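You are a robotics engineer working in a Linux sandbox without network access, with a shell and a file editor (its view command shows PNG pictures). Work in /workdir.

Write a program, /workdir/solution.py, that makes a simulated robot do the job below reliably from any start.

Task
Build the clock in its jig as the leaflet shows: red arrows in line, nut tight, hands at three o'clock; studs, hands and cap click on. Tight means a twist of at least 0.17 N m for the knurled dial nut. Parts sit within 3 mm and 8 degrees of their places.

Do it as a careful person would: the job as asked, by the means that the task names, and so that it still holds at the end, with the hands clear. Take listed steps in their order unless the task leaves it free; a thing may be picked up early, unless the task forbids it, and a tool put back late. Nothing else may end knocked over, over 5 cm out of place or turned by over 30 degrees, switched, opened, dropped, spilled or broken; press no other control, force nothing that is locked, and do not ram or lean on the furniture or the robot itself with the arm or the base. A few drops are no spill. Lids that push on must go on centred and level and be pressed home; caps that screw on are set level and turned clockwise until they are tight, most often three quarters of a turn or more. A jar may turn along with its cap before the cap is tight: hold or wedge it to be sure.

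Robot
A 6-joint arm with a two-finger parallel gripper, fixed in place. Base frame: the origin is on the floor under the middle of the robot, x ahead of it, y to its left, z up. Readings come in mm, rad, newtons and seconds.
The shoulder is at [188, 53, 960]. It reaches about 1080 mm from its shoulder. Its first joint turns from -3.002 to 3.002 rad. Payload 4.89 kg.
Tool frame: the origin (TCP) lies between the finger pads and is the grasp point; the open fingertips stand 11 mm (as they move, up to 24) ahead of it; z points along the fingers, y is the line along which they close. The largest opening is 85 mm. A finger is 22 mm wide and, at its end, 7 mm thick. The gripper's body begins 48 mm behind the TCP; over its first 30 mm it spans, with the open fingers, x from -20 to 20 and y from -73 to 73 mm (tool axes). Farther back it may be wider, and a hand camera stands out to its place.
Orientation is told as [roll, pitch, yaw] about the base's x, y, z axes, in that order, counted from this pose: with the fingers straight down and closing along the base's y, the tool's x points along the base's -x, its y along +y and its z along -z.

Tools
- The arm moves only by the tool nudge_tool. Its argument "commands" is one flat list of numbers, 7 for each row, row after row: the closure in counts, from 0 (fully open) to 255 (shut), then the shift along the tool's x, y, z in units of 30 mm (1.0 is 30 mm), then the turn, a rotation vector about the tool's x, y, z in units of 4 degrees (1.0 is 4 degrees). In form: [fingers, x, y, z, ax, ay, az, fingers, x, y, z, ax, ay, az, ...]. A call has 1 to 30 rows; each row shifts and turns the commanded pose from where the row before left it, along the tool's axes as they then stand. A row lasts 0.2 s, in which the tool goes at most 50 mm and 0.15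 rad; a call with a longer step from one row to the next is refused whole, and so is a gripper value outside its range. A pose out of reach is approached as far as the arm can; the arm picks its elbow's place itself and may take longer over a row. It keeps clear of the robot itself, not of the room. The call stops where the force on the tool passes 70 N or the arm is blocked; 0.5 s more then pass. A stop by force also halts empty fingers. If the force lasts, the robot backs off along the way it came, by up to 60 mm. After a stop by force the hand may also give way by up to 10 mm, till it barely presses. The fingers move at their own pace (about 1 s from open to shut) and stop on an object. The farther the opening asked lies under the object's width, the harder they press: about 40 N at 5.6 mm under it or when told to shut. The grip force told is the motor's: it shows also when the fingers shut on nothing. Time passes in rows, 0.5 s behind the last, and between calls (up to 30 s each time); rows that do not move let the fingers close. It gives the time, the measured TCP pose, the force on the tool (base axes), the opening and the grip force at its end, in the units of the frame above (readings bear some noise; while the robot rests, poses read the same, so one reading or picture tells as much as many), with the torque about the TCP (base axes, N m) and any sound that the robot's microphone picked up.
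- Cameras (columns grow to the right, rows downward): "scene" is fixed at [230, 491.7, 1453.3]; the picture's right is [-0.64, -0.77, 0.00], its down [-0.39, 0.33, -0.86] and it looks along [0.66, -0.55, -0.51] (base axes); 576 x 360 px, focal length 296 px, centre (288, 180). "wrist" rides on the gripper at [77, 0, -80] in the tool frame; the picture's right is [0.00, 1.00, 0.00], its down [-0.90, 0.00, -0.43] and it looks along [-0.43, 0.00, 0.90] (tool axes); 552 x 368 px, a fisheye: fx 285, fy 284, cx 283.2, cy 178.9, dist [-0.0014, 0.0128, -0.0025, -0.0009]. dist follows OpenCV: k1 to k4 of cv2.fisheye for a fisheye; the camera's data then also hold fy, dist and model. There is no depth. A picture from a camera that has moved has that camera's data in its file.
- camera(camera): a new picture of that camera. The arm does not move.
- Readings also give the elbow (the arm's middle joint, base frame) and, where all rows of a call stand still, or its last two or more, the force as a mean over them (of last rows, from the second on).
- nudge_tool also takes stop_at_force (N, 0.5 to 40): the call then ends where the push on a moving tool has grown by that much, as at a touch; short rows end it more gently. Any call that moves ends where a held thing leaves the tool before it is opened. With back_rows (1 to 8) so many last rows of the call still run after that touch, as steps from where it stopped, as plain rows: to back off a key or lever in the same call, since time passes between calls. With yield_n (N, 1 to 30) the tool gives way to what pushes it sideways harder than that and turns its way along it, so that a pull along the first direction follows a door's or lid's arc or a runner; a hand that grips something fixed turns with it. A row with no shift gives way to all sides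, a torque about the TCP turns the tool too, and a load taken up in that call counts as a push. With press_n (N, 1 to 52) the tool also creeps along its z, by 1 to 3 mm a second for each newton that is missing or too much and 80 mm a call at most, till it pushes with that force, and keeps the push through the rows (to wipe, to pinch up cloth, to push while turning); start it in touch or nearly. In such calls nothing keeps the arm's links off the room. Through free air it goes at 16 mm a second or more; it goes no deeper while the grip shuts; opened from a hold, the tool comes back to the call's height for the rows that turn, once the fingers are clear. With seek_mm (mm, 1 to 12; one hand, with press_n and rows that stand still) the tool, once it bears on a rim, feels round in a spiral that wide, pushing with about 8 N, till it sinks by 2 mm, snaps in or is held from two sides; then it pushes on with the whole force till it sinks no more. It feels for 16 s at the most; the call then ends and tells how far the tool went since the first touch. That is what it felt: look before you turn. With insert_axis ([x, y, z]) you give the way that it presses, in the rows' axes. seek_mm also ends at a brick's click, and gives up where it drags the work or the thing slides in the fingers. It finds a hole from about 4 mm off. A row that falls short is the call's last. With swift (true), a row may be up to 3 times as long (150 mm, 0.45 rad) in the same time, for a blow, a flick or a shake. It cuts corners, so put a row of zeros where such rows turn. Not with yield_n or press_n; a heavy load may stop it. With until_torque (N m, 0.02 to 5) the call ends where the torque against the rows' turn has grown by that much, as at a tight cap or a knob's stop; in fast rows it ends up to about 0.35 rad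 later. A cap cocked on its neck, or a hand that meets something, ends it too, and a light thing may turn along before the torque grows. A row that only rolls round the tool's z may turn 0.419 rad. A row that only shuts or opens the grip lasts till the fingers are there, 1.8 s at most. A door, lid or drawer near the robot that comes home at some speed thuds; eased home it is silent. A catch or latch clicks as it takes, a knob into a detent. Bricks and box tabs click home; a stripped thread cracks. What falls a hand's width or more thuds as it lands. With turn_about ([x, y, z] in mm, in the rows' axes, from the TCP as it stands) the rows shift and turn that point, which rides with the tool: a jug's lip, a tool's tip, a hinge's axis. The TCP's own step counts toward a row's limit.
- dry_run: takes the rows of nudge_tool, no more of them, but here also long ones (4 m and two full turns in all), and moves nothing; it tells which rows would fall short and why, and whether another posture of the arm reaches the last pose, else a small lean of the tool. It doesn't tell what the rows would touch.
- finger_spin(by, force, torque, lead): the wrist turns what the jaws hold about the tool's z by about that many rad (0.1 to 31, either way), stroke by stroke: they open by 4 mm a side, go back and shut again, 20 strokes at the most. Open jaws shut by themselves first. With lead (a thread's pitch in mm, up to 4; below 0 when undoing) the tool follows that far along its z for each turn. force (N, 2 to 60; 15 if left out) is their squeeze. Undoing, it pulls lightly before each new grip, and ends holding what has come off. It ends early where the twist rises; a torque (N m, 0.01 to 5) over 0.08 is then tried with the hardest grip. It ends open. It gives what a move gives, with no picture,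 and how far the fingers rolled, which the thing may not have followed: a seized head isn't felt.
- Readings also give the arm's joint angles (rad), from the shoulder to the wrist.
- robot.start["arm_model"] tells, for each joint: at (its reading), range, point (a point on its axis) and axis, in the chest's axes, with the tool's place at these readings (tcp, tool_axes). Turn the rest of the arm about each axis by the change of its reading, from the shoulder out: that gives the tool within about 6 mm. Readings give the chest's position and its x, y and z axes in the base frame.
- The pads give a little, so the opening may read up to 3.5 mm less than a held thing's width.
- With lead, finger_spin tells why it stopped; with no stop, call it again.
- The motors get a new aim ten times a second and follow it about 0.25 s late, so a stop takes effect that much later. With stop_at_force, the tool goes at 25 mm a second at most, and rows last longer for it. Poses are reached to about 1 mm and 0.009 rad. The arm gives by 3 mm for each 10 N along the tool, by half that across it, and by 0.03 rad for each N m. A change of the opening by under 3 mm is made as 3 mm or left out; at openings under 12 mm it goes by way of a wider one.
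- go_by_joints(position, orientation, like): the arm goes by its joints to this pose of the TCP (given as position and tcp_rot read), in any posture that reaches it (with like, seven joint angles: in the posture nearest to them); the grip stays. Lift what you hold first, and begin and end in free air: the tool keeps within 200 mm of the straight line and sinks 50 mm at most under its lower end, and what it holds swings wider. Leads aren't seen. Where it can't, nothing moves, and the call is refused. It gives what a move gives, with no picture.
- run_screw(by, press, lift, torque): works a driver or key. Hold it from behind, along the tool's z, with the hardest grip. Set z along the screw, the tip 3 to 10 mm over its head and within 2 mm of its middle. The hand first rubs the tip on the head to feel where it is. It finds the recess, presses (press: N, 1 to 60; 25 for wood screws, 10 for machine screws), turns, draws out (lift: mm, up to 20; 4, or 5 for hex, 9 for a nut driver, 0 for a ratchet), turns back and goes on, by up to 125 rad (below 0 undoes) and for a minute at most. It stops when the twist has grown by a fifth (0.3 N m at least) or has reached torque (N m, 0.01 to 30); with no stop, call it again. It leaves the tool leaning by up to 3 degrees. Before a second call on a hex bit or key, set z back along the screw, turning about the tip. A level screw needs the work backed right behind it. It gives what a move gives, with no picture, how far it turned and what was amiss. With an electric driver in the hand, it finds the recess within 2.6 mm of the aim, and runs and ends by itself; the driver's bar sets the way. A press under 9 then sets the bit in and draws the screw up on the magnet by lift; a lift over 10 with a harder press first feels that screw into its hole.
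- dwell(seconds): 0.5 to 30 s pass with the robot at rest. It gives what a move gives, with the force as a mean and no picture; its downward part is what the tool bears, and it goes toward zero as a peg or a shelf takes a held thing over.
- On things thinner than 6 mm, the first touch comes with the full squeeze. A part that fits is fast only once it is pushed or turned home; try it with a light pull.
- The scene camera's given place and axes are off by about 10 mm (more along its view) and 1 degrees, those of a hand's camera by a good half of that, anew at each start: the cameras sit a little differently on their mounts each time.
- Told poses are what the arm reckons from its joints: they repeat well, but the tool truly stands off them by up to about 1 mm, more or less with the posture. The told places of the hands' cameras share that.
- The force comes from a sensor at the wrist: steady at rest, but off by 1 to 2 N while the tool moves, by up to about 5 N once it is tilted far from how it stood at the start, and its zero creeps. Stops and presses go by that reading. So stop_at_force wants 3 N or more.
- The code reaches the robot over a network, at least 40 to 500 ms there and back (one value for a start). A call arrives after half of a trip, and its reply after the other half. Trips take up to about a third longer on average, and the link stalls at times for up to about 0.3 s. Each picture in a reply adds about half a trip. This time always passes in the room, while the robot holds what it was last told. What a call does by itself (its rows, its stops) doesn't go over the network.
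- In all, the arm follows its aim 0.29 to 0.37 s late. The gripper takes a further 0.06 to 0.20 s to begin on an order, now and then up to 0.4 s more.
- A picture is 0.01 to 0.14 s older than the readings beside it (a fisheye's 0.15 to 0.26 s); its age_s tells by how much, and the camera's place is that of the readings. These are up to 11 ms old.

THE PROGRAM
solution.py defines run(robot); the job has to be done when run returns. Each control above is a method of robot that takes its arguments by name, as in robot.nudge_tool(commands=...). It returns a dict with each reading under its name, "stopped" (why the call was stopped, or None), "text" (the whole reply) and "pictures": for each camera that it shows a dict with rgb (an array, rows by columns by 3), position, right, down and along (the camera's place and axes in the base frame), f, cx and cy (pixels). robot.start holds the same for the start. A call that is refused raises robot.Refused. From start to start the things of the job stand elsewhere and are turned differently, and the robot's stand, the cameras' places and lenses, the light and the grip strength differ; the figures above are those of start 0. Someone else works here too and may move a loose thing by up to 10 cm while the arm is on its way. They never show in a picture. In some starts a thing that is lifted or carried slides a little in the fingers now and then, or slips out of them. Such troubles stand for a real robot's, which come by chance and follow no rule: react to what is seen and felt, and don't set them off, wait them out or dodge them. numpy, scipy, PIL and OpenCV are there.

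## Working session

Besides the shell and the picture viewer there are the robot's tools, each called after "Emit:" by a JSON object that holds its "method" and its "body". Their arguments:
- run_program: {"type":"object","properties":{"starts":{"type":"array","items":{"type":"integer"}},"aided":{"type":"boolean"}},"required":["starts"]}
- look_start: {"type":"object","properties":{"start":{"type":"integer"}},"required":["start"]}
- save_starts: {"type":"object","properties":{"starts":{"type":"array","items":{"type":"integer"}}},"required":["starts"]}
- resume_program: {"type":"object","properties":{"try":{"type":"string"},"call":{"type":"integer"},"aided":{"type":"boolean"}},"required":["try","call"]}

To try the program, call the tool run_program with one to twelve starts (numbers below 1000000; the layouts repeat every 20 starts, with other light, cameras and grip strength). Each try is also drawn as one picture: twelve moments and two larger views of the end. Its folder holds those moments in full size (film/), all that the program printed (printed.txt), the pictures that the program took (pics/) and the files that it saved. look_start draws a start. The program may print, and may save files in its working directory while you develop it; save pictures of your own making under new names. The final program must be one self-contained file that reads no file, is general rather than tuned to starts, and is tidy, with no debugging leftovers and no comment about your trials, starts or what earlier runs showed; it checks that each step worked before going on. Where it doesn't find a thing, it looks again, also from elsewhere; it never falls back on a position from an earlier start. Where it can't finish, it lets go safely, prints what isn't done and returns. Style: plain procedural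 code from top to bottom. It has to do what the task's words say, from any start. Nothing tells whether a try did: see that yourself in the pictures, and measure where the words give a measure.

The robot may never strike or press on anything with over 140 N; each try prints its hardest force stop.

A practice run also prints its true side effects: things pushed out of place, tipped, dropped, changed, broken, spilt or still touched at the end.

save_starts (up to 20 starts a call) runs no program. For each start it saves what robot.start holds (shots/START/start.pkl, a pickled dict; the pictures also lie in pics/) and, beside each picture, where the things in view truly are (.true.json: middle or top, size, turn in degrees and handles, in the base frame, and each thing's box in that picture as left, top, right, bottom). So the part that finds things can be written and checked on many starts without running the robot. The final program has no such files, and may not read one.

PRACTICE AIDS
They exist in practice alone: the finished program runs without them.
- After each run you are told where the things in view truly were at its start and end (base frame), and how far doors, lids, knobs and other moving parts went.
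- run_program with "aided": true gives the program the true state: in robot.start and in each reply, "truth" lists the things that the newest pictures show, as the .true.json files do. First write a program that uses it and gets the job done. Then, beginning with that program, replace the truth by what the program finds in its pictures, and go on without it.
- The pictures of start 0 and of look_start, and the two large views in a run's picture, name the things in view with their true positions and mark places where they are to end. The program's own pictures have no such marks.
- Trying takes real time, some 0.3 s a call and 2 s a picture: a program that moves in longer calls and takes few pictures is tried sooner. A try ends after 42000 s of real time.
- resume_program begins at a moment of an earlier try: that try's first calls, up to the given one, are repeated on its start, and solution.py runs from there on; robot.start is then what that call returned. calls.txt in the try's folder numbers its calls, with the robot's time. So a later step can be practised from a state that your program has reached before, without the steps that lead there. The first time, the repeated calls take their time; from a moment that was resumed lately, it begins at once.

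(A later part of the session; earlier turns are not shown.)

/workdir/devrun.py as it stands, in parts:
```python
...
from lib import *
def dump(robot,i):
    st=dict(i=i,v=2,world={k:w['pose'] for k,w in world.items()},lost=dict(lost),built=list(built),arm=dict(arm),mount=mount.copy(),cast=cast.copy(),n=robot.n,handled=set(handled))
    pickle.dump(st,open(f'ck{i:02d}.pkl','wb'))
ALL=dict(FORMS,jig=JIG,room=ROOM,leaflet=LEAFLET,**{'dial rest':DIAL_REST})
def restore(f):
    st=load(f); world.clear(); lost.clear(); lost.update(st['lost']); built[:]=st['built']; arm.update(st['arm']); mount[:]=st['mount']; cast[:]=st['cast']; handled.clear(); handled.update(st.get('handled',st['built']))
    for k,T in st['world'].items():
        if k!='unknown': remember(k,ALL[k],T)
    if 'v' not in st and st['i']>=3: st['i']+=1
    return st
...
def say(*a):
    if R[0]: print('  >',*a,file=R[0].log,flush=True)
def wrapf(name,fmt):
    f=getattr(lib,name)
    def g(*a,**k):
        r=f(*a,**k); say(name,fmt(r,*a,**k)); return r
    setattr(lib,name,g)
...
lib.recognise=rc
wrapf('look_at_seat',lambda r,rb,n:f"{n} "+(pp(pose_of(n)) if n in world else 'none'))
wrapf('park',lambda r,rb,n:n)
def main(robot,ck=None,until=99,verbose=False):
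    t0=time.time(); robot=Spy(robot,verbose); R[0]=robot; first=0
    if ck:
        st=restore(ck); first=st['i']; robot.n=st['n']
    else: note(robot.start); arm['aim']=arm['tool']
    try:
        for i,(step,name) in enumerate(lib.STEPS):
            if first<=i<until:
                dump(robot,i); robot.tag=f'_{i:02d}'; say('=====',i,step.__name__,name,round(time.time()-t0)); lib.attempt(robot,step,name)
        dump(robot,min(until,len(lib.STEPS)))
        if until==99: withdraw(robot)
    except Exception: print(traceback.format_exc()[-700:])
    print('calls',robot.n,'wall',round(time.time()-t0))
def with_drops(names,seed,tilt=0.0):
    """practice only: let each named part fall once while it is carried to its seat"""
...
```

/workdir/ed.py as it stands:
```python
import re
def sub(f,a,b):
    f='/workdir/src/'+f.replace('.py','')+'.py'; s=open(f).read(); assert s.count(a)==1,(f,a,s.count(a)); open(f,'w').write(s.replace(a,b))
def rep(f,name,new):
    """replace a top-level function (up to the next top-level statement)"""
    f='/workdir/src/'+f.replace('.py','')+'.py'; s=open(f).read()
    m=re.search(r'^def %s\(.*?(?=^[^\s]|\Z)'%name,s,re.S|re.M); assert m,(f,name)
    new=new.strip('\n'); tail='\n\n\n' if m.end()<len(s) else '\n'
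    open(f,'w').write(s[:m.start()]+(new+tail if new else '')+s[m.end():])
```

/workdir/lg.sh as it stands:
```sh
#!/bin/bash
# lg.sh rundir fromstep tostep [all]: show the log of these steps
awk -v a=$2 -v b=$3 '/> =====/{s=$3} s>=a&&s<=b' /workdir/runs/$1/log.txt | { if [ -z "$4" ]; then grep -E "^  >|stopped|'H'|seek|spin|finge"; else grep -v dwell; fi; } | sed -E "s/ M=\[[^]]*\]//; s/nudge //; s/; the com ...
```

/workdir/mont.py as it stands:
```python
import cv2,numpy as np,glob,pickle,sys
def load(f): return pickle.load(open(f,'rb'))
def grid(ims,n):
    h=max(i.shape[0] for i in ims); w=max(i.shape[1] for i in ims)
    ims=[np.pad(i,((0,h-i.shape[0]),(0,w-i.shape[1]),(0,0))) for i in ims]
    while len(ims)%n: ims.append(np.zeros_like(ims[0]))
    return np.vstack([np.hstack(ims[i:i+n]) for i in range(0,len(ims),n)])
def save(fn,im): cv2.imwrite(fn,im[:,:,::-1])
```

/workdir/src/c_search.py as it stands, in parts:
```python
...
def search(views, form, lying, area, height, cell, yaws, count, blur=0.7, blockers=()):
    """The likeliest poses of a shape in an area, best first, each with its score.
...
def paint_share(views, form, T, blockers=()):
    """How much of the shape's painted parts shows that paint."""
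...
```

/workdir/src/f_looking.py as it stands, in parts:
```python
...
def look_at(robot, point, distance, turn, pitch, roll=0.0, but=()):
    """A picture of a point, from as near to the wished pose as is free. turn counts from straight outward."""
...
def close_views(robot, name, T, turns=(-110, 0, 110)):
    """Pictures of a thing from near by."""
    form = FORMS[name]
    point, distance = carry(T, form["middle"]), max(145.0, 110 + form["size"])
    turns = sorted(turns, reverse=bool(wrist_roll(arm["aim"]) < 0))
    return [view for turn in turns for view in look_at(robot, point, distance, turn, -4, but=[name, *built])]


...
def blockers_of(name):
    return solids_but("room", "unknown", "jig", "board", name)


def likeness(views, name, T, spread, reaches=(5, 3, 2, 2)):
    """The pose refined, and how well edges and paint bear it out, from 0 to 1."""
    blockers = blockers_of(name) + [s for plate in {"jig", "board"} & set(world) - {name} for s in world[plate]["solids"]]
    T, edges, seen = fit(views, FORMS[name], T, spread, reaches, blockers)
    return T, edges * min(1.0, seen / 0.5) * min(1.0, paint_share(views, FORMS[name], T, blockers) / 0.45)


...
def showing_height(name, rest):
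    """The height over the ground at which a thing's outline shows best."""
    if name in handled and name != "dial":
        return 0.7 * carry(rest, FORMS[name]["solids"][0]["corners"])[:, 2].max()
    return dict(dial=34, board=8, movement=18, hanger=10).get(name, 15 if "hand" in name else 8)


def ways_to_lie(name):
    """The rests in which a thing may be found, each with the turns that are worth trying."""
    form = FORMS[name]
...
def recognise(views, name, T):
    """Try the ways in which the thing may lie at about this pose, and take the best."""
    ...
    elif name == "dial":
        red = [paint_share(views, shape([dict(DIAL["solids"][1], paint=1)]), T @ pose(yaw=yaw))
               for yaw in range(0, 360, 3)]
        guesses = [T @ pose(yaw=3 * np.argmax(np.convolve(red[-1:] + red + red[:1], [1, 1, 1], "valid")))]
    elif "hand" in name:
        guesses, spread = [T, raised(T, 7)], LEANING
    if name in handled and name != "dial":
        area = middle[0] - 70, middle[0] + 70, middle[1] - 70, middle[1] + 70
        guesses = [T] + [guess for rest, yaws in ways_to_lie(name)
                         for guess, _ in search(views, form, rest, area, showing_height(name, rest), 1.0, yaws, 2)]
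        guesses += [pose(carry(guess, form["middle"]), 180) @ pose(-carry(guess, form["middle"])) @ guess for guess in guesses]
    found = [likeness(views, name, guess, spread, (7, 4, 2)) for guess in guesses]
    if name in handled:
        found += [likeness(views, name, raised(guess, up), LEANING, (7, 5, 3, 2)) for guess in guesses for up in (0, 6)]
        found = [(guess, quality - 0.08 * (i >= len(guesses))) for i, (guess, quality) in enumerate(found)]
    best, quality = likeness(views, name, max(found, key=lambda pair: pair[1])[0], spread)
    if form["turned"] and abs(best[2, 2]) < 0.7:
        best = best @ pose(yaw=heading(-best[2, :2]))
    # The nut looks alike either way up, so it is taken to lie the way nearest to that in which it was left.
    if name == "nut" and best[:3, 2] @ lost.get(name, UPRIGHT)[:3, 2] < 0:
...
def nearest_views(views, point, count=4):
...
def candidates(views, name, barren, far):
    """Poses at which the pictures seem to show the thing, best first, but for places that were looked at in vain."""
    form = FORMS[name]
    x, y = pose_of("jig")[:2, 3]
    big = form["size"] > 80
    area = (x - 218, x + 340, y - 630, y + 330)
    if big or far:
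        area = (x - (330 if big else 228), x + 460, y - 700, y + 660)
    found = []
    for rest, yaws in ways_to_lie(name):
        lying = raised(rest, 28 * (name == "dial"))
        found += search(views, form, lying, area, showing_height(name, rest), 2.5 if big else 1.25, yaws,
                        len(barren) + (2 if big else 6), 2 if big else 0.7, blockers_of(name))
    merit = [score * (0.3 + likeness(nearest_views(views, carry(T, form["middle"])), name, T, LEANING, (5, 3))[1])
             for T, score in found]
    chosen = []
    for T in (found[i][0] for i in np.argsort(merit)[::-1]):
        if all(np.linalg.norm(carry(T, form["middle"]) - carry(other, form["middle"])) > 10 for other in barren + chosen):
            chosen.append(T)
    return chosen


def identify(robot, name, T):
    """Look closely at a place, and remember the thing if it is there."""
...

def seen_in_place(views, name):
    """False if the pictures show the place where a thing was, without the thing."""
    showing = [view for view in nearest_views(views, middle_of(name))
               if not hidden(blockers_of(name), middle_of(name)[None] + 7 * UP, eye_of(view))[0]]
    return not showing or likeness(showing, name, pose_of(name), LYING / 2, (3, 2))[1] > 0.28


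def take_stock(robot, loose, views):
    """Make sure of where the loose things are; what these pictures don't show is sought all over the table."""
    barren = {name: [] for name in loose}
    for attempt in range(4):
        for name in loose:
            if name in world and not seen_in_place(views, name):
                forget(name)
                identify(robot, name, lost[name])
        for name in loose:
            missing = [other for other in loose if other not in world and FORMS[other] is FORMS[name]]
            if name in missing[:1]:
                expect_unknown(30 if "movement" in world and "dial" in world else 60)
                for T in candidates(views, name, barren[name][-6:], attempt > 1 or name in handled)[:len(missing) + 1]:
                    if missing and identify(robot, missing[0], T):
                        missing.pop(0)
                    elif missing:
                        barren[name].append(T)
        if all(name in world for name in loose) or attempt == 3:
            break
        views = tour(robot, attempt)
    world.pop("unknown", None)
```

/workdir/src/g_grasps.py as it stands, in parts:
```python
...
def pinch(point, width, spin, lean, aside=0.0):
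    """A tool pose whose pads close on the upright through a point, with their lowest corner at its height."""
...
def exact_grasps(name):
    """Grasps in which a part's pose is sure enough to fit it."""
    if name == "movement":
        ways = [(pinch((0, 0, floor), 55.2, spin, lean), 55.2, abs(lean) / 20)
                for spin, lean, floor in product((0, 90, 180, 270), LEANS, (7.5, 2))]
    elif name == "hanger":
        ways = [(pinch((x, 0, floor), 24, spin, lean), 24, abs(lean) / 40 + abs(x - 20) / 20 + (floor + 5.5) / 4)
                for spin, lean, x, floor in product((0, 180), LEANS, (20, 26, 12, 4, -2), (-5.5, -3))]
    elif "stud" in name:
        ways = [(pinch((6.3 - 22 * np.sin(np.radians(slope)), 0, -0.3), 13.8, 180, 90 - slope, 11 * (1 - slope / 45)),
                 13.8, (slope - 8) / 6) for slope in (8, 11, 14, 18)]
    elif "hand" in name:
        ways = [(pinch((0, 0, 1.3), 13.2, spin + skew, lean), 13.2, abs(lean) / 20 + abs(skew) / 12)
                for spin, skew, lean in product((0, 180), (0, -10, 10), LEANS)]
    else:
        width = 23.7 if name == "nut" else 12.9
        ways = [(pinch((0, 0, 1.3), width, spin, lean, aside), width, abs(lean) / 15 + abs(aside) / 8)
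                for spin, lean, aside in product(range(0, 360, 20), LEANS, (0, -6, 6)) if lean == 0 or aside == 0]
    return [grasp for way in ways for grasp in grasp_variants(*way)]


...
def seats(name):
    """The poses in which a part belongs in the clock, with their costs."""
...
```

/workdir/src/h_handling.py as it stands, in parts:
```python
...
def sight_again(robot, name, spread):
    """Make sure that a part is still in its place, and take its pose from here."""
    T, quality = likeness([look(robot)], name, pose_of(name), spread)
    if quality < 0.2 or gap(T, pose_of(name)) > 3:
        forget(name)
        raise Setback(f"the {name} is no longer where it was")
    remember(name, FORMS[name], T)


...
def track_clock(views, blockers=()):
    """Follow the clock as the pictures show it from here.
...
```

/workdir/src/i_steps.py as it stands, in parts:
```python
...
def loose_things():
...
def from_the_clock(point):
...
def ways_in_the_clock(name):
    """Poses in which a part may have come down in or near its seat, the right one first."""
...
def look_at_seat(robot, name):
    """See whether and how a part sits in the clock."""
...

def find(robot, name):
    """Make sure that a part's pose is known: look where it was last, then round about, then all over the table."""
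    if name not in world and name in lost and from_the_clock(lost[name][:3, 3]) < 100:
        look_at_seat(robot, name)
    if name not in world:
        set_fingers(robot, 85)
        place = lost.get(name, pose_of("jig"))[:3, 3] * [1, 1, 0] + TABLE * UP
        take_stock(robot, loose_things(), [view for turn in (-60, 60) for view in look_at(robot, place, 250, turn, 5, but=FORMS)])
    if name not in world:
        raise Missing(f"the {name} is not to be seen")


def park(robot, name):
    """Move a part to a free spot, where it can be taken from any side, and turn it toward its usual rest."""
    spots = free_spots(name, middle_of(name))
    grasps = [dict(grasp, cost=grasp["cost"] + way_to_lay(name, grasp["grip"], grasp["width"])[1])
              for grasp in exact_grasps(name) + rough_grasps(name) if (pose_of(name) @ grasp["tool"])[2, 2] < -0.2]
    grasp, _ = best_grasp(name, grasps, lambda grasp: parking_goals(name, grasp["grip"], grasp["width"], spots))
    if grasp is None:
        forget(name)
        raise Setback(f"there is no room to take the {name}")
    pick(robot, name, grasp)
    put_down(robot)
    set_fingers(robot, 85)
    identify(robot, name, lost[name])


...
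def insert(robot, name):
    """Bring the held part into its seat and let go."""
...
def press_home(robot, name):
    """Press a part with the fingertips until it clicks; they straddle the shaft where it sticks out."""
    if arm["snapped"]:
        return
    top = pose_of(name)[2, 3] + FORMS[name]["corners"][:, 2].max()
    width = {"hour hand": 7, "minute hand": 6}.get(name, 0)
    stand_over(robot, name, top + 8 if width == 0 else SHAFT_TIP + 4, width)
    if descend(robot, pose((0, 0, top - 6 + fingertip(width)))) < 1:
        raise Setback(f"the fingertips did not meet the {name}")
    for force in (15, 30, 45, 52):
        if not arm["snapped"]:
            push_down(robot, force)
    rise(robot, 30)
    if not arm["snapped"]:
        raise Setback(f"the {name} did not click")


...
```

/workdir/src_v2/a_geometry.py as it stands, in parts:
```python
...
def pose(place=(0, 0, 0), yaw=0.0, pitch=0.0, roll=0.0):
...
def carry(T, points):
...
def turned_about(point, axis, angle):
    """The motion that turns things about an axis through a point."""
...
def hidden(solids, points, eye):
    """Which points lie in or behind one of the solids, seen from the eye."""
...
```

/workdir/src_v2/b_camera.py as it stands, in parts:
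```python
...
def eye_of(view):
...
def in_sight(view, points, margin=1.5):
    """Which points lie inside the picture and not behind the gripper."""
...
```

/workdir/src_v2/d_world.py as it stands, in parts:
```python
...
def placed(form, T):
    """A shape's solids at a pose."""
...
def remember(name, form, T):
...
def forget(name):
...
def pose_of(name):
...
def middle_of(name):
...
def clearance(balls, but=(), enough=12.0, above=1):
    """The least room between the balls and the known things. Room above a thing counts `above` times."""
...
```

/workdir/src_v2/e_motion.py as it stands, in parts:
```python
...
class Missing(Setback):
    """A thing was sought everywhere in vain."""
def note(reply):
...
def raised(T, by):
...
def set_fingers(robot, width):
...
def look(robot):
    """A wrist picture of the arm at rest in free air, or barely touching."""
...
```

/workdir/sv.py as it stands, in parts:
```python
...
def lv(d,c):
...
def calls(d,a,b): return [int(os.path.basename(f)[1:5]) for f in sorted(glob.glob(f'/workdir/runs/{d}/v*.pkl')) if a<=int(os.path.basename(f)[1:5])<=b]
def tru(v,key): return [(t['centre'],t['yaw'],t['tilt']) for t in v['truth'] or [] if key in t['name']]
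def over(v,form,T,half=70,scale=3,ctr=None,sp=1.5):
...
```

```bash
cd /workdir && ./lg.sh 027_start123 1 2 | grep -vE "FORCE|check_grip|track " | cut -c1-170 | head -50; echo; ./lg.sh 027_start126 1 5 | grep -vE "FORCE|check_grip|track |descend" | cut -c1-170 | head -90
```

```text
 > ===== 1 seat_part movement 174
 > sits_right movement False [610.68 -611.63 739.06] [0. 0. -148.1]
 > best_grasp movement room 4.0 cost 0.0 exact True tool [0. -0. -58.1]
 > sight_again movement q=0.77 moved [0.43 -0.59 -0.31] 0.2 -> [611.11 -612.22 738.75] [0.1 0. -148.2]
 > descend left -0.9
 > DROP movement [634.02 -518.56 787.57] [0.3 -0.4 -115.9]
 > seen_in_place brass stud C q=0.00 moved [-0.29 -0.08 -0.] 0.1 -> [645.87 -470.69 746.85] [-179.9 90. 50.]
 > recognise brass stud C q=0.00 [647.56 -482.33 746.83] [180. 90. -65.1]
 > recognise movement q=0.76 [600.33 -508.39 738.84] [-0.1 0.2 -142.9]
 > recognise brass stud C q=0.60 [627.54 -391.38 746.81] [-180. 90. 133.]
 > sits_right movement False [600.33 -508.39 738.84] [-0.1 0.2 -142.9]
 > best_grasp movement room 4.0 cost 0.0 exact True tool [0.2 0.1 -52.9]
 > sight_again movement q=0.78 moved [0.56 -0.62 -0.15] 0.2 -> [600.89 -509.01 738.69] [-0.1 0.1 -142.8]
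 > descend left 0.5
 > hover err [0.09 -0.48 0.07] 0.3 tool [-0. -1.3 90.1]
 > descend left 0.1
 > look_at_seat movement [709.95 -199.55 746.7] [-0. 0.1 0.2]
 > sits_right movement True [709.95 -199.55 746.7] [-0. 0.1 0.2]
 > ===== 2 seat_part hanger 286
 > sits_right hanger False [836.51 -317.09 744.47] [0.9 -22.8 64.]
 > best_grasp hanger room 4.0 cost 0.4 exact True tool [-1.1 37.8 -116.3]
 > sight_again hanger q=0.80 moved [0.18 0.14 0.06] 0.1 -> [836.69 -316.95 744.54] [0.9 -22.8 64.]
 > descend left -0.0
 > DROP hanger [720.52 -226.3 857.82] [-46.2 6.8 3.8]
 > look_at_seat hanger [708.06 -200.09 765.21] [1.4 1.6 -89.8]
 > sits_right hanger False [708.06 -200.09 765.21] [1.4 1.6 -89.8]
 > best_grasp hanger room -1.0 cost 1.7 exact True tool [1.6 31.6 -89.]
 > best_grasp hanger room 3.7 cost 1.8 exact False tool [0. 30. -89.8]
 > sight_again hanger q=0.38 moved [0.01 1.55 -0.] 0.1 -> [708.06 -198.54 765.21] [1.4 1.6 -89.7]
 > descend left -0.4
 > look_at_seat hanger [726.15 -183.58 763.28] [3.7 0.3 179.9]
 > sits_right hanger False [726.15 -183.58 763.28] [3.7 0.3 179.9]
 > best_grasp hanger room -1000.0 
 > best_grasp hanger room -1000.0 
 > look_at_seat hanger [707.69 -218.58 764.55] [-4.1 -1.4 90.]
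 > sits_right hanger False [707.69 -218.58 764.55] [-4.1 -1.4 90.]
 > best_grasp hanger room -1000.0 
 > best_grasp hanger room -1000.0 
 > look_at_seat hanger [707.69 -200.13 765.76] [2. 2.4 -90.]
 > sits_right hanger False [707.69 -200.13 765.76] [2. 2.4 -90.]
 > best_grasp hanger room -1.0 cost 1.7 exact True tool [2.4 32.4 -88.8]
 > best_grasp hanger room 4.0 cost 2.1 exact False tool [0. 45. -90.]
 > sight_again hanger q=0.41 moved [-0.06 0.18 -0.01] 0.6 -> [707.62 -199.95 765.75] [2. 2.5 -90.6]
 > descend left 1.4
 > look_at_seat hanger [707.65 -200.24 765.53] [4. 3. -89.6]
 > sits_right hanger False [707.65 -200.24 765.53] [4. 3. -89.6]
 > best_grasp hanger room -0.8 cost 1.7 exact True tool [4.8 32.9 -87.2]
 > best_grasp hanger room 4.0 cost 2.1 exact False tool [0. 45. -89.6]
 > sight_again hanger q=0.47 moved [-0. 0.17 -0.01] 0.1 -> [707.65 -200.06 765.52] [4. 3. -89.8]
 > descend left -0.1

 > ===== 1 seat_part movement 231
 > best_grasp brass stud B room 4.0 cost 1.6 exact False tool [-0. -0. -79.1]
 > sight_again brass stud B q=0.63 moved [0.08 -0.1 -0.01] 0.1 -> [838.69 -174.21 755.71] [0.1 90. 145.8]
 > recognise brass stud B q=0.38 [610.13 -445.63 751.89] [-180. -0. -0.]
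 > park brass stud B
 > seen_in_place dial q=0.10 moved [-0.06 0.29 0.01] 0.0 -> [684.77 58.07 768.11] [-0. 0.1 9.]
 > recognise dial q=0.84 [684.82 57.8 768.2] [-0.1 -0.1 9.]
 > seen_in_place movement q=0.04 moved [1.78 1.23 0.04] 0.6 -> [797.46 -299.29 739.7] [0.1 -0. 23.9]
 > recognise movement q=0.79 [795.84 -300.55 739.72] [0.1 0. 23.3]
 > recognise brass stud B q=0.39 [610.16 -445.57 751.99] [-180. -0. -0.]
 > recognise brass stud B q=0.44 [731.31 -309.73 752.] [-178.6 -10.4 -0.1]
 > best_grasp brass stud A room 0.5 cost 2.9 exact False tool [-0. 30. 84.7]
 > sight_again brass stud A q=0.56 moved [-0.14 -0.39 -0.02] 0.2 -> [747. -105.88 755.66] [-0.2 90. 144.8]
 > recognise brass stud A q=0.40 [609.37 -445.2 751.75] [180. 0. 180.]
 > park brass stud A
 > seen_in_place dial q=0.13 moved [-0.04 0.25 0.01] 0.0 -> [684.79 58.05 768.21] [-0.1 -0.1 9.]
 > recognise dial q=0.84 [684.64 57.81 768.11] [-0.1 -0. 9.]
 > seen_in_place movement q=0.08 moved [1.24 0.97 0.02] 0.5 -> [797.08 -299.58 739.74] [0.1 0. 23.8]
 > recognise movement q=0.79 [795.79 -300.51 739.77] [0.2 0.1 23.3]
 > recognise brass stud A q=0.36 [609.48 -445.22 752.01] [180. 0. 180.]
 > recognise brass stud A q=0.46 [629.44 -572.14 754.35] [-178.6 16.8 -179.8]
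 > best_grasp white stud room 4.0 cost 0.8 exact False tool [0. -0. -92.9]
 > sight_again white stud q=0.61 moved [-0.09 0.09 0.] 0.5 -> [831.63 -123.73 755.61] [0.3 90. 176.9]
 > recognise white stud q=0.65 [600.75 -429.33 752.98] [180. 0. 180.]
 > park white stud
 > sits_right movement False [795.79 -300.51 739.77] [0.2 0.1 23.3]
 > best_grasp movement room 4.0 cost 0.0 exact True tool [-0.1 0.2 -66.7]
 > sight_again movement q=0.78 moved [0.43 -0.68 -0.15] 0.1 -> [796.22 -301.19 739.61] [0.1 0.1 23.4]
#371 804.8 {'rows': 5} p=[765.9, -175.8, 825.7] F=[0.9, -1.8, -0.6] w=8.4/1.0 ['stopped in row 5: the held thing left the tool']
 > DROP movement [763.8 -154.99 839.77] [54.4 1.1 4.7]
 > look_at_seat movement none
 > recognise movement q=0.76 [782.84 -279.55 740.] [0. 0.1 102.9]
 > sits_right movement False [782.84 -279.55 740.] [0. 0.1 102.9]
 > best_grasp movement room 4.0 cost 0.0 exact True tool [-0.1 0. 12.9]
 > sight_again movement q=0.75 moved [0.65 0.1 -0.16] 0.1 -> [783.49 -279.45 739.84] [0.1 0.1 102.9]
 > hover err [0.31 0.12 0.62] 0.2 tool [0.4 -0.6 -90.]
#423 947.7 {'press_n': 8, 'seek_mm': 2, 'rows': 2} p=[760.5, -151.2, 776.7] F=[0.07, -2.02, 6.1] w=56.0/29.1 ['the tool went since the first touch: [0.0, -0.7, -0.5]']
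 > look_at_seat movement [760.72 -149.93 747.41] [-0. 0. -0.1]
 > sits_right movement True [760.72 -149.93 747.41] [-0. 0. -0.1]
 > ===== 2 seat_part hanger 517
 > sits_right hanger False [836.58 -365.93 752.] [-0.5 -24.8 -83.7]
 > best_grasp hanger room 2.7 cost 2.5 exact True tool [-0.5 5.2 -84.]
 > sight_again hanger q=0.75 moved [-0.03 -0.48 0.02] 0.0 -> [836.55 -366.42 752.03] [-0.5 -24.8 -83.8]
 > DROP hanger [836.61 -365.9 797.11] [-0.7 -24.7 -83.9]
 > recognise hanger q=0.70 [833.83 -342.55 746.76] [-0.3 -33. -83.8]
 > sits_right hanger False [833.83 -342.55 746.76] [-0.3 -33. -83.8]
 > best_grasp hanger room 4.0 cost 0.4 exact True tool [-0.3 -18. -83.9]
 > sight_again hanger q=0.80 moved [0.15 0.01 0.12] 0.2 -> [833.99 -342.54 746.88] [-0.3 -33.1 -83.8]
 > hover err [0.02 0.3 -0.31] 0.2 tool [0.2 14.8 -0.6]
#492 1124.2 {'press_n': 8, 'seek_mm': 2, 'rows': 2} p=[784.7, -150.5, 803.6] F=[0.17, -1.53, 7.84] w=24.0/29.9 ['the tool went since the first touch: [0.7, -0.6, -1.5]']
#496 1147.6 {'press_n': 8, 'seek_mm': 2, 'rows': 2} p=[784.3, -151.3, 803.1] F=[-0.97, 1.01, 7.61] w=24.0/29.8 ['the tool went since the first touch: [0.0, -0.3, -0.5]']
#500 1170.8 {'press_n': 8, 'seek_mm': 2, 'rows': 2} p=[784.4, -149.0, 802.4] F=[1.9, 0.35, 6.86] w=24.0/30.1 ['the tool went since the first touch: [1.0, 2.6, -0.8]']
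 > hover err [-0.13 -0.06 -0.31] 0.6 tool [0.1 -11.2 -0.6]
#518 1212.9 {'press_n': 8, 'seek_mm': 2, 'rows': 2} p=[773.5, -149.4, 792.0] F=[2.03, -0.69, 4.98] w=24.0/30.2 ['the tool went since the first touch: [2.8, 1.0, -16.9]', 
 > look_at_seat hanger [759.91 -150.06 766.98] [0.5 -0.4 1.8]
 > sits_right hanger True [759.91 -150.06 766.98] [0.5 -0.4 1.8]
 > ===== 3 check_table dial 716
 > ===== 4 seat_part dial 740
 > sits_right dial False [684.64 57.81 768.11] [-0.1 -0. 9.]
 > best_rim_grasp (-1, 155, -1, np.float64(4.928825256804771))
 > sight_again dial q=0.82 moved [0.94 -0.91 0.46] 0.1 -> [685.57 56.9 768.57] [-0. 0. 9.1]
 > hover err [0.3 -0.47 0.58] 0.1 tool [82.5 0. -113.5]
 > recognise dial q=0.00 [432.33 -806.22 768.09] [0. -0. 3.3]
 > recognise dial q=0.00 [430.72 -849.69 767.98] [-0. 0. -0.7]
 > recognise dial q=0.84 [689.72 56.39 768.14] [-0.1 -0. 9.4]
 > sits_right dial False [689.72 56.39 768.14] [-0.1 -0. 9.4]
 > best_rim_grasp (-1, 155, -1, np.float64(5.4709240957184875))
 > sight_again dial q=0.81 moved [0.91 -1.05 0.46] 0.1 -> [690.62 55.34 768.59] [-0.1 0. 9.5]
 > hover err [0.3 0.05 0.12] 0.3 tool [82.5 0. -113.5]
 > look_at_seat dial [759.16 -149.48 767.9] [-0. 0. 1.3]
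 > sits_right dial True [759.16 -149.48 767.9] [-0. 0. 1.3]
 > ===== 5 seat_part nut 903
 > sits_right nut False [603.11 -209.13 740.12] [0. -0. -0.]
 > best_grasp nut room 4.0 cost 0.0 exact True tool [0. -0. -40.]
 > sight_again nut q=0.79 moved [-0.13 0.3 0.07] 0.0 -> [602.98 -208.82 740.19] [-0. -0. -0.]
 > DROP nut [728.69 -160.99 821.09] [0.1 0.2 16.2]
 > look_at_seat nut none
 > recognise nut q=0.00 [578.06 -811.27 739.91] [0. 0. -180.]
 > recognise nut q=0.00 [536.2 -783.19 751.99] [180. 90. -179.4]
 > recognise nut q=0.47 [728.86 -161.2 773.89] [0. -0. -0.]
 > sits_right nut False [728.86 -161.2 773.89] [0. -0. -0.]
 > best_grasp nut room 4.0 cost 0.0 exact True tool [0. 0. -20.]
 > sight_again nut q=0.18 moved [0.15 -0.15 -0.01] 0.0 -> [729.01 -161.35 773.88] [0.1 -0. -0.]
 > look_at_seat nut none
 > recognise nut q=0.00 [545.86 -789.46 751.95] [0. 90. -179.7]
 > recognise nut q=0.00 [545.55 -783.02 752.01] [-0. 90. -176.7]
 > recognise nut q=0.46 [728.97 -161.35 773.6] [-0. 0. 180.]
 > sits_right nut False [728.97 -161.35 773.6] [-0. 0. 180.]
 > best_grasp nut room 4.0 cost 0.0 exact True tool [0. 0. -20.]
 > sight_again nut q=0.17 moved [0.06 -0.2 0.01] 0.0 -> [729.03 -161.55 773.61] [-0.1 0. -180.]
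```

```bash
cd /workdir && grep -n "def hidden" -A16 src/a_geometry.py; grep -n "def edge_points" -A45 src/a_geometry.py; grep -nE "DROP nut|sight_again nut|recognise brass stud B" -B2 runs/027_start126/log.txt | grep -E "^[0-9]+-#" | cut -c1-60 | head -12
```

```text
142:def hidden(solids, points, eye):
143-    """Which points lie in or behind one of the solids, seen from the eye."""
144-    out = np.zeros(len(points), bool)
145-    low, high = np.vstack([points, eye]).min(axis=0), np.vstack([points, eye]).max(axis=0)
146-    for s in solids:
147-        if s["flat"] or (s["low"] > high).any() or (s["high"] < low).any():
148-            continue
149-        start = points @ s["normals"].T - s["offsets"] + 0.05
150-        slope = (eye - points) @ s["normals"].T
151-        cross = -start / np.where(np.abs(slope) < 1e-9, 1e-9, slope)
152-        enter = np.where(slope < 0, cross, 0).max(axis=1).clip(0)
153-        leave = np.where(slope >= 0, cross, 1).min(axis=1)
154-        out |= enter < leave
155-    return out
156-
157-
158-def edge_points(solids, eye, spacing):
158:def edge_points(solids, eye, spacing):
159-    """Points on the edges that the eye sees, with their directions and weights, in the shape's frame."""
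160-    found = []
161-    for s in solids:
162-        if s["weight"] == 0:
163-            continue
164-        a, b, one, other = s["edges"][:, :4].astype(int).T
165-        front = s["normals"] @ eye > s["offsets"]
166-        weight = np.where(front[one] != front[other], 1.0, s["edges"][:, 4] * front[one]) * s["weight"]
167-        if s["flat"]:
168-            weight = np.full(len(a), s["weight"] * front[-1])
169-        span = s["corners"][b] - s["corners"][a]
170-        length = np.linalg.norm(span, axis=1)
171-        count = np.where(weight > 0, np.ceil(length / spacing), 0).astype(int)
172-        edge = np.repeat(np.arange(len(a)), count)
173-        share = (np.arange(len(edge)) - np.repeat(np.cumsum(count) - count, count) + 0.5) / count[edge]
174-        points = s["corners"][a[edge]] + span[edge] * share[:, None]
175-        found.append(np.c_[points, unit(span[edge]), weight[edge] * length[edge] / count[edge]])
176-    found = np.vstack(found)
177-    found = found[~hidden(solids, found[:, :3], eye)]
178-    return found[:, :3], found[:, 3:6], found[:, 6]
104-#142 288.9 nudge {'rows': 18} p=[822.4, -187.6, 812.3] F
105-#143 290.3 dwell  p=[822.4, -187.6, 812.4] F=[-0.37, 0.0
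176-#228 481.1 nudge {'rows': 18} p=[591.5, -460.8, 805.0] F
177-#229 482.5 dwell  p=[591.5, -460.8, 805.0] F=[0.49, -0.8
204-#261 553.2 nudge {'rows': 18} p=[592.0, -455.4, 806.0] F
205-#262 554.6 dwell  p=[592.0, -455.4, 805.9] F=[0.34, -0.9
211-#270 573.6 nudge {'rows': 21} p=[724.0, -290.9, 805.2] F
212-#271 575.0 dwell  p=[724.0, -290.9, 805.2] F=[0.57, 0.24
660-#698 1580.3 nudge {'rows': 15} p=[603.1, -208.9, 801.9] 
661-#699 1581.7 dwell  p=[603.2, -208.9, 801.9] F=[0.81, 0.0
670-#707 1595.9 nudge {'rows': 4} p=[729.5, -161.3, 846.0] F
732-#783 1760.4 nudge {'rows': 22} p=[728.8, -161.0, 833.5] 
```

```bash
cd /workdir && cat > t4.py <<'E'
from sv import *
d='027_start126'
st=restore(f'runs/{d}/ck01.pkl')
n='brass stud B'; forget(n)
cs=calls(d,222,231); print(cs); vs=[lv(d,c) for c in cs[-3:]]
print(tru(vs[0],'hour stud'))
ims=[]
T=pose((611,-445,740),80)@STUD['rests'][0]
for yaw in (80,260):
    T=pose((611,-445,740),yaw)@STUD['rests'][0]
    T2,e,s=fit(vs,STUD,T,LYING,(7,4,2),blockers_of(n)); print(pp(T2),e,s,paint_share(vs,STUD,T2))
ims+=[over(v,STUD,T2,40,4,sp=3) for v in vs]
st=restore(f'runs/{d}/ck05.pkl'); n='nut'; forget(n)
cs=calls(d,700,790); print(cs)
T=pose((729,-161,774))
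for c in [cs[1],cs[-2],cs[-1]]:
    v=lv(d,c); T2,e,s=fit([v],NUT,T,LYING,(3,2),blockers_of(n)); print(c,pp(T2),e,s,paint_share([v],NUT,T2)); ims.append(over(v,NUT,T2,53,3,sp=3)[:320,:320])
ims=[cv2.resize(i,(320,320)) for i in ims]
save('v/a.png',grid(ims,3))
E
python3 t4.py
```

```text
[224, 227, 230]
[([611.0, -445.0, 747.0], 80.0, 90), ([733.0, -311.0, 747.0], 127.0, 90)]
[ 609.23 -450.23  746.79] [179.1  90.  -99.1] 0.40486500802388403 1.0 0.6113773695444872
[ 610.92 -440.43  746.9 ] [-179.9   90.    79.9] 0.31773876791971506 1.0 0.5890921967538894
[700, 706, 715, 718, 721, 724, 727, 730, 733, 736, 739, 742, 745, 748, 751, 754, 757, 760, 763, 766, 769, 772, 775, 778, 781, 785]
706 [ 729. -161.  774.] [0. 0. 0.] 0.0 0.0 0.09090909090909091
781 [ 729.   -160.98  774.08] [-0. -0.  0.] 0.7535165489377419 1.0 0.3626389082051379
785 [ 728.94 -161.21  774.02] [0. 0. 0.] 0.7912812287102635 1.0 0.09291380037327553
```

View /workdir/v/a.png

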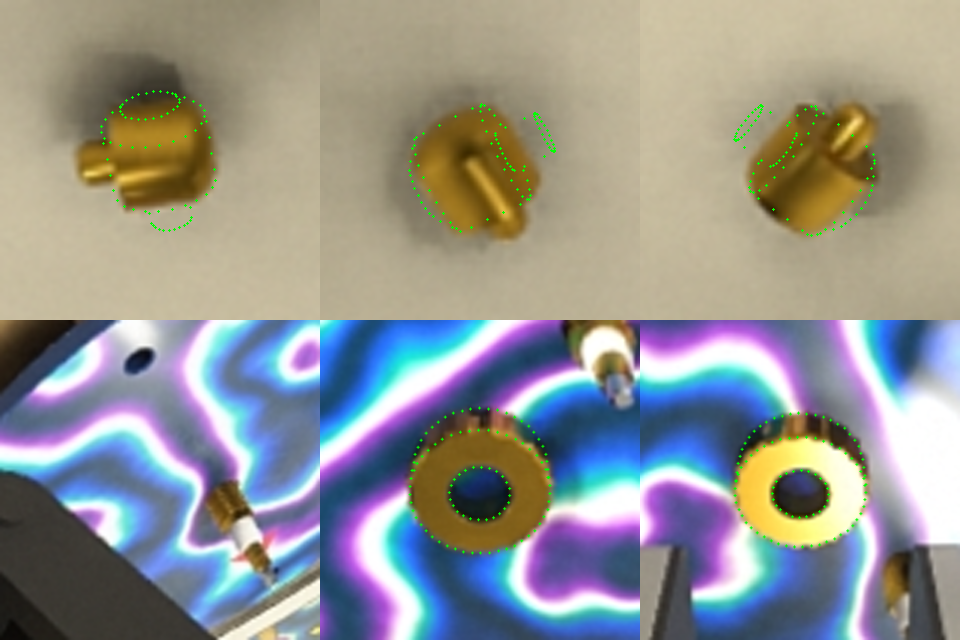

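```bash
cd /workdir && sed -n '85,104p' runs/027_start126/log.txt | cut -c1-200 | grep -vE "dwell"; cat > t4.py <<'E'
from sv import *
d='027_start126'
st=restore(f'runs/{d}/ck01.pkl')
n='brass stud B'; forget(n); handled.add(n)
cs=calls(d,130,146); print(cs); vs=[lv(d,c) for c in cs[-3:]]
area=540,680,-515,-375
for rest,yaws in ways_to_lie(n):
    for T,s in search(vs,STUD,rest,area,showing_height(n,rest),1.0,yaws,2):
        T2,q=likeness(vs,n,T,LYING,(7,4,2)); print(pp(T),'%.2f'%s,pp(T2),'%.2f'%q)
for yaw in range(0,360,30):
    T=pose((611,-445,740),yaw)@STUD['rests'][0]; T2,q=likeness(vs,n,T,LYING,(7,4,2)); print(yaw,pp(T2),'%.2f'%q)
E
python3 t4.py
```

```text
  > recognise nut q=0.79 [ 603.11 -209.13  740.12] [ 0. -0. -0.]
#118 238.2 nudge {'rows': 6} p=[634.8, -293.7, 802.1] F=[-0.15, 0.04, 0.14] M=[-0.14, -0.01, 0.0] w=85.2/0.1 
#121 244.7 nudge {'rows': 18} p=[650.0, -324.1, 802.5] F=[-0.68, -0.42, -0.18] M=[0.07, -0.1, 0.04] w=85.2/0.0 
#124 251.3 nudge {'rows': 18} p=[616.1, -327.8, 802.4] F=[-0.69, -0.8, -0.42] M=[0.11, -0.13, 0.05] w=85.2/0.1 
  > recognise cap q=0.81 [ 632.45 -314.19  740.17] [ 0. -0. -0.]
#127 257.9 nudge {'rows': 9} p=[731.9, -121.7, 812.4] F=[-0.34, -0.41, -0.08] M=[0.17, -0.09, 0.02] w=85.2/0.2 
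#130 264.4 nudge {'rows': 18} p=[762.6, -107.3, 812.5] F=[-0.52, -0.19, -0.91] M=[0.0, -0.1, 0.03] w=85.2/0.1 
#133 271.0 nudge {'rows': 18} p=[738.1, -83.3, 812.6] F=[-0.72, -0.61, -0.38] M=[0.09, -0.14, -0.01] w=85.2/0.1 
  > recognise brass stud A q=0.56 [ 747.14 -105.5   755.67] [ -0.   90.  144.7]
#136 275.8 nudge {'rows': 6} p=[830.6, -149.5, 812.6] F=[-0.3, -0.27, -0.55] M=[0.03, -0.11, 0.01] w=85.2/0.0 
#139 282.3 nudge {'rows': 18} p=[854.0, -174.0, 812.3] F=[-0.4, 0.31, -0.35] M=[-0.08, -0.09, 0.03] w=85.2/0.0 
#142 288.9 nudge {'rows': 18} p=[822.4, -187.6, 812.3] F=[-0.39, -0.18, -1.02] M=[0.0, -0.08, 0.03] w=85.2/0.1 
[132, 135, 138, 141, 144]
[ 536.8 -515.   746.9] [-0. 90.  0.] 0.00 [ 536.8 -515.   746.9] [-0. 90.  0.] 0.00
[ 536.8 -503.   746.9] [-0. 90.  0.] 0.00 [ 536.8 -503.   746.9] [-0. 90.  0.] 0.00
[ 540. -515.  752.] [180.   0.   0.] 0.00 [ 540. -515.  752.] [180.   0.   0.] 0.00
[ 540. -503.  752.] [180.   0.   0.] 0.00 [ 540. -503.  752.] [180.   0.   0.] 0.00
0 [ 607.8 -445.   746.9] [-0. 90.  0.] 0.00
30 [ 608.23 -446.6   746.9 ] [-30.  90.   0.] 0.00
60 [ 609.4  -447.77  746.9 ] [-60.  90.   0.] 0.00
90 [ 611.  -448.2  746.9] [-90.  90.   0.] 0.00
120 [ 612.6  -447.77  746.9 ] [-120.   90.    0.] 0.00
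150 [ 613.77 -446.6   746.9 ] [-150.   90.    0.] 0.00
180 [ 614.2 -445.   746.9] [-180.   90.    0.] 0.00
210 [ 613.77 -443.4   746.9 ] [150.  90.   0.] 0.00
240 [ 612.6  -442.23  746.9 ] [120.  90.   0.] 0.00
270 [ 611.  -441.8  746.9] [90. 90.  0.] 0.00
300 [ 609.4  -442.23  746.9 ] [60. 90.  0.] 0.00
330 [ 608.23 -443.4   746.9 ] [30. 90.  0.] 0.00
```

```bash
cd /workdir && grep -n "recognise brass stud B q=0.38" -B16 runs/027_start126/log.txt | cut -c1-150 | grep -vE "dwell"; sed -i 's/calls(d,130,146)/calls(d,222,231)/' t4.py; python3 t4.py
```

```text
162-  > descend left 0.2
163-#214 445.4 nudge {'rows': 2} p=[835.4, -171.8, 774.5] F=[-0.43, -0.22, -0.18] M=[0.02, -0.1, 0.02] w=16.8/30.0 
164-#215 447.4 nudge {'rows': 5} p=[835.2, -171.7, 819.0] F=[0.0, -0.3, -1.4] M=[0.02, 0.0, 0.0] w=16.8/29.9 
165-#216 451.1 nudge {'rows': 13} p=[608.4, -449.2, 790.8] F=[-0.67, 0.29, -0.34] M=[-0.09, -0.08, 0.02] w=16.8/29.9 
166-#217 455.0 nudge {'stop_at_force': 5, 'rows': 14} p=[608.9, -449.3, 766.5] F=[0.2, -0.7, 0.2] M=[0.08, 0.04, 0.05] w=16.8/29.3 ["stopped in row 14
167-#218 456.7 nudge {'stop_at_force': 5, 'rows': 3} p=[608.9, -449.3, 766.5] F=[-0.6, 0.4, 4.6] M=[0.05, 0.04, 0.05] w=16.8/30.0 
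168-  > descend left 2.5
169-#219 458.7 nudge {'rows': 2} p=[608.9, -449.3, 766.5] F=[0.21, -0.48, 0.42] M=[0.05, 0.05, 0.05] w=24.0/0.1 
170-#220 460.7 nudge {'rows': 5} p=[608.4, -449.8, 803.9] F=[-0.3, -0.4, -1.6] M=[0.05, -0.06, 0.02] w=24.0/0.0 
171-#221 463.1 nudge {'rows': 2} p=[608.3, -449.9, 804.1] F=[-0.6, -0.43, -1.48] M=[0.02, -0.08, 0.02] w=85.2/0.0 
172-#222 467.9 nudge {'rows': 19} p=[616.7, -430.1, 804.5] F=[-0.29, -0.33, -0.48] M=[0.07, -0.06, 0.05] w=85.2/0.1 
174-#225 474.6 nudge {'rows': 18} p=[625.7, -463.0, 805.0] F=[-0.28, -0.03, -0.55] M=[-0.01, -0.03, 0.03] w=85.2/0.1 
176-#228 481.1 nudge {'rows': 18} p=[591.5, -460.8, 805.0] F=[0.36, -0.86, -0.03] M=[0.15, 0.08, 0.01] w=85.2/0.0 
178:  > recognise brass stud B q=0.38 [ 610.13 -445.63  751.89] [-180.   -0.   -0.]
[224, 227, 230]
[ 608.4  -448.77  746.9 ] [-60.  90.   0.] 0.95 [ 607.74 -449.91  746.74] [-1.3 90.  61.3] 0.30
[ 560.2 -386.   746.9] [-180.   90.    0.] 0.28 [ 563.07 -386.55  746.85] [  0.2  90.  179.8] 0.00
[ 610. -445.  752.] [180.   0.   0.] 1.24 [ 610.1  -445.52  751.98] [-180.   -0.   -0.] 0.38
[ 556. -384.  752.] [180.   0.   0.] 0.11 [ 558.6  -384.2   751.96] [-180.   -0.   -0.] 0.00
0 [ 607.34 -444.68  746.84] [ 4.2 90.  -4.2] 0.24
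30 [ 608.92 -447.18  746.96] [-1.8 90.  31.8] 0.26
60 [ 607.78 -448.71  746.95] [-1. 90. 61.] 0.26
90 [ 610.09 -450.19  746.82] [-179.4   90.   -90.6] 0.38
120 [ 613.44 -448.08  747.  ] [-178.5   90.   -61.5] 0.23
150 [ 615.07 -446.06  747.08] [ -8.6  90.  158.6] 0.62
180 [ 615.13 -445.95  747.04] [  5.2  90.  174.8] 0.63
210 [ 614.84 -443.36  747.08] [   1.6   90.  -151.6] 0.24
240 [ 611.76 -440.41  746.94] [175.8  90.   64.2] 0.33
270 [ 610.36 -440.21  746.94] [-179.7   90.    89.7] 0.33
300 [ 610.06 -441.37  746.58] [-177.7   90.   117.7] 0.18
330 [ 608.31 -443.37  746.81] [ -1.9  90.  -28.1] 0.23
```

```bash
cd /workdir && cat > p1.py <<'E'
from ed import *
rep('f_looking','likeness','''def likeness(views, name, T, spread, reaches=(5, 3, 2, 2), expected=False):
    """The pose refined, and how well edges and paint bear it out, from 0 to 1.

    Glare may hide the paint, so it counts less where the thing is expected, and on the nut, which nothing resembles.
    """
    blockers = blockers_of(name) + [s for plate in {"jig", "board"} & set(world) - {name} for s in world[plate]["solids"]]
    T, edges, seen = fit(views, FORMS[name], T, spread, reaches, blockers)
    paint = paint_share(views, FORMS[name], T, blockers) / 0.45 + 0.5 * (expected or name == "nut")
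    return T, edges * min(1.0, seen / 0.5) * min(1.0, paint)
''')
sub('f_looking','''        guesses = [T] + [guess for rest, yaws in ways_to_lie(name)
                         for guess, _ in search(views, form, rest, area, showing_height(name, rest), 1.0, yaws, 2)]
        guesses += [pose(carry(guess, form["middle"]), 180) @ pose(-carry(guess, form["middle"])) @ guess for guess in guesses]
''','''        guesses = [T] + [turned_about(carry(guess, form["middle"]), UP, turn) @ guess for rest, yaws in ways_to_lie(name)
                         for guess, _ in search(views, form, rest, area, showing_height(name, rest), 1.0, yaws, 2)
                         for turn in (yaws if form["turned"] else (0, 180))]
''')
rep('f_looking','identify','''def identify(robot, name, T, enough=0.5):
    """Look closely at a place, and remember the thing if it is there. Returns the likeness."""
    T, quality = recognise(close_views(robot, name, T), name, T)
    core = carry(T, FORMS[name]["solids"][0]["corners"].mean(axis=0))
    if clearance(np.array([[*core, 0.0]]), but=("unknown", "dial rest")) < -2:
        return 0.0
    if quality > enough:
        remember(name, FORMS[name], T)
        if name == "dial" and T[2, 3] > TABLE + 26 and gap(T, pose_of("jig")) > 100:
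            remember("dial rest", DIAL_REST, T)
    return quality
''')
rep('f_looking','seen_in_place','''def seen_in_place(views, name):
    """False if the pictures show the place where a thing was, without the thing."""
    corners = carry(pose_of(name), FORMS[name]["corners"]) + 3 * UP
    showing = [view for view in nearest_views(views, middle_of(name))
               if (in_sight(view, corners) & ~hidden(blockers_of(name), corners, eye_of(view))).mean() > 0.6]
    return not showing or likeness(showing, name, pose_of(name), LYING / 2, (3, 2), True)[1] > 0.28
''')
sub('f_looking','''                    if missing and identify(robot, missing[0], T):
                        missing.pop(0)
                    elif missing:
                        barren[name].append(T)
''','''                    if missing and identify(robot, missing[0], T, 0.5 - 0.05 * attempt) < 0.33:
                        barren[name].append(T)
                    missing = [other for other in missing if other not in world]
''')
sub('f_looking','''    merit = [score * (0.3 + likeness(nearest_views(views, carry(T, form["middle"])), name, T, LEANING, (5, 3))[1])
             for T, score in found]''','''    merit = [score * (0.2 + likeness(nearest_views(views, carry(T, form["middle"])), name, T, LEANING, (5, 3))[1])
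             / (1 + gap(T, lost.get(name, T)) / 200) for T, score in found]''')
sub('h_handling','likeness([look(robot)], name, pose_of(name), spread)','likeness([look(robot)], name, pose_of(name), spread, expected=True)')
sub('g_grasps','''        ways = [(pinch((x, 0, floor), 24, spin, lean), 24, abs(lean) / 40 + abs(x - 20) / 20 + (floor + 5.5) / 4)
                for spin, lean, x, floor in product((0, 180), LEANS, (20, 26, 12, 4, -2), (-5.5, -3))]''',
'''        # Held far from its hole, it swings in the fingers as soon as it bears on the shaft.
        ways = [(pinch((x, 0, floor), 24, spin, lean), 24, abs(lean) / 60 + x / 10 + (floor + 5.5) / 3)
                for spin, lean, x, floor in product((0, 180), (*LEANS, -22, 22), (0, 5, 12, 20, 26), (-5.5, -3))]''')
E
python3 p1.py
cat > t4.py <<'E'
from sv import *
import re
for d in ['027_start123','026_start121','026_start126','026_start127','025_start100','025_start102','025_start114']:
    L=open(f'runs/{d}/log.txt').read().split('\n'); out=[]
    for i,l in enumerate(L):
        m=re.match(r'  > ===== (\d+) \w+ ([a-zA-Z ]+) \d',l)
        if m: step=int(m[1])
        if l.startswith('#'): n=int(l[1:].split()[0])
        m=re.match(r'  > look_at_seat ([a-zA-Z ]+?) (\[|none)',l)
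        if m:
            name=m[1]; restore(f'runs/{d}/ck{step:02d}.pkl'); world.pop(name,None)
            if name in built: continue
            vs=[lv(d,c) for c in calls(d,n-4,n+1)[-2:]]
            g=lib.ways_in_the_clock(name); s=lib.say if 0 else None
            track_clock(vs,placed(FORMS[name],g[0])); g=ways_in_the_clock(name)
            T,q=likeness(vs,name,g[0] if name!='nut' else g[1],[2,2,2,3,3,5],expected=True)
            out.append(f"{name[:6]}{'?' if m[2]=='none' else ''} {q:.2f}")
    print(d,'; '.join(out))
E
python3 t4.py
```

```text
027_start123 moveme 0.74; hanger 0.17; hanger 0.18; hanger 0.21; hanger 0.18; hanger 0.19; hanger 0.20; hanger 0.21
026_start121 moveme 0.76; hanger 0.71; dial 0.86; nut 0.71; white  0.77; brass  0.75; brass  0.72; brass  0.75; hour h 0.55; minute 0.70; cap 0.74
026_start126 moveme 0.75; hanger 0.71; dial 0.84; nut 0.74; white  0.75
026_start127 moveme 0.72; hanger 0.67; dial 0.86; nut 0.72; white  0.74; brass  0.74; brass ? 0.07
025_start100 
025_start102 
025_start114 
```

```bash
cd /workdir && cat > p1.py <<'E'
from ed import *
rep('i_steps','look_at_seat','''def look_at_seat(robot, name, enough=0.55):
    """See whether and how a part sits in the clock. Any way but the right one needs a likeness of enough."""
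    seat, spread = seats(name)[0][0], [2, 2, 2, 3, 3, 5]
    set_fingers(robot, 85)
    views = close_views(robot, name, seat, (-60, 60))
    track_clock(views, placed(FORMS[name], seat))
    T, quality = likeness(views, name, seats(name)[0][0], spread, expected=True)
    if quality < 0.45 or name == "nut":
        found = [likeness(views, name, guess, spread, (6, 4, 2), True) for guess in ways_in_the_clock(name, views)]
        T, quality = likeness(views, name, max(found, key=lambda pair: pair[1])[0], spread, (3, 2), True)
        if quality < enough:
            return
    remember(name, FORMS[name], T)
''')
rep('i_steps','ways_in_the_clock','''def ways_in_the_clock(name, views):
    """Poses in which a part may have come down in or near its seat."""
    seat = seats(name)[0][0]
    if "stud" in name:
        return [pose(carry(pose_of("dial"), hole + up * UP)) for hole in STUD_HOLES for up in (6, 9)]
    heights = dict(movement=(0, 9), hanger=(0, 8, 20), dial=(0, 10), nut=(0, 2, 5.7, 9, 12, 19)).get(name, (0, 3, 7, 14))
    turns = [0] if FORMS[name]["turned"] else range(0, 360, 10)
    ways = [raised(seat, height) @ pose(yaw=turn) for height in heights for turn in turns]
    if name == "hanger":
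        x, y = seat[:2, 3]
        ways += [T for T, _ in search(views, HANGER, pose(18 * UP), (x - 90, x + 90, y - 90, y + 90), 19, 1.0, turns, 4)]
    return ways
''')
rep('i_steps','find','''def find(robot, name):
    """Make sure that a part's pose is known: look where it was last, then round about, then all over the table."""
    near_clock = name in lost and from_the_clock(lost[name][:3, 3]) < 100
    if name not in world and near_clock:
        look_at_seat(robot, name)
    if name not in world:
        set_fingers(robot, 85)
        place = lost.get(name, pose_of("jig"))[:3, 3] * [1, 1, 0] + TABLE * UP
        take_stock(robot, loose_things(), [view for turn in (-60, 60) for view in look_at(robot, place, 250, turn, 5, but=FORMS)])
    if name not in world and near_clock:
        look_at_seat(robot, name, 0.35)
    if name not in world:
        raise Missing(f"the {name} is not to be seen")
''')
E
python3 p1.py
python3 - <<'E'
s=open('/workdir/devrun.py').read()
s=s.replace("def dump(robot,i):","cur=[0]\ndef dump(robot,i,f=None):\n    cur[0]=i").replace("open(f'ck{i:02d}.pkl','wb')","open(f or f'ck{i:02d}.pkl','wb')")
s=s.replace("def main(robot,ck=None,until=99,verbose=False):","""_rec=lib.recover
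def rec(robot):
    dump(robot,cur[0],f'ckR{robot.n}.pkl'); say('RECOVER',robot.n); _rec(robot)
lib.recover=rec
def main(robot,ck=None,until=99,verbose=False,patch=None):""")
s=s.replace("robot.n=st['n']\n","robot.n=st['n']\n        if patch: patch(robot)\n        if 'ckR' in ck: _rec(robot)\n")
s=s.replace("wrapf('look_at_seat',lambda r,rb,n:","wrapf('look_at_seat',lambda r,rb,n,*a:")
open('/workdir/devrun.py','w').write(s)
E
cat > mk.sh <<'E'
#!/bin/bash
# mk.sh [rundir ck [until [extra python]]] : write the dev solution.py; ck is 05 or R123
if [ -z "$1" ]; then A=""; else A=",ck='/workdir/runs/$1/ck$2.pkl',until=${3:-99}"; python3 -c "
from mont import *
print('resume call',load('/workdir/runs/$1/ck$2.pkl')['n'])"; fi
printf "import sys; sys.path.insert(0,'/workdir')\nimport devrun\nfrom devrun import *\ndef run(robot):\n    ${4:-pass}\n    devrun.main(robot$A)\n" > /workdir/solution.py
E
grep -n "DROP hanger" -A4 runs/027_start123/log.txt | cut -c1-120
cat > solution.py <<'E'
import sys; sys.path.insert(0,'/workdir')
import devrun
from devrun import *
def run(robot):
    def patch(r):
        note(r.start); arm.update(aim=arm['tool'],counts=255.0); forget('hanger'); lost['hanger']=pose((720,-226,857)); handled.add('hanger'); r.n=N
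    devrun.with_drops(['nut','hour hand','minute hand','cap','brass stud B'],3,0.5)
    devrun.main(robot,ck='/workdir/runs/027_start123/ck02.pkl',patch=patch)
E
```

```text
233:  > DROP hanger [ 720.52 -226.3   857.82] [-46.2   6.8   3.8]
234-#265 486.0 nudge {'rows': 2} p=[737.8, -210.1, 869.8] F=[0.94, 1.77, 0.65] M=[-0.12, 0.01, -0.18] w=33.9/0.1 
235-#266 487.8 nudge {'rows': 2} p=[737.8, -210.1, 869.8] F=[0.88, 1.8, 0.75] M=[-0.08, -0.04, -0.14] w=0.0/33.2 
236-#267 488.8 dwell  p=[737.8, -210.1, 869.8] F=[0.88, 1.78, 0.7] M=[-0.13, 0.0, -0.18] w=0.0/32.7 
237-#268 491.0 nudge {'stop_at_force': 15, 'rows': 7} p=[737.7, -210.2, 899.5] F=[1.0, 1.4, 1.0] M=[-0.06, 0.01, -0.17] 
```

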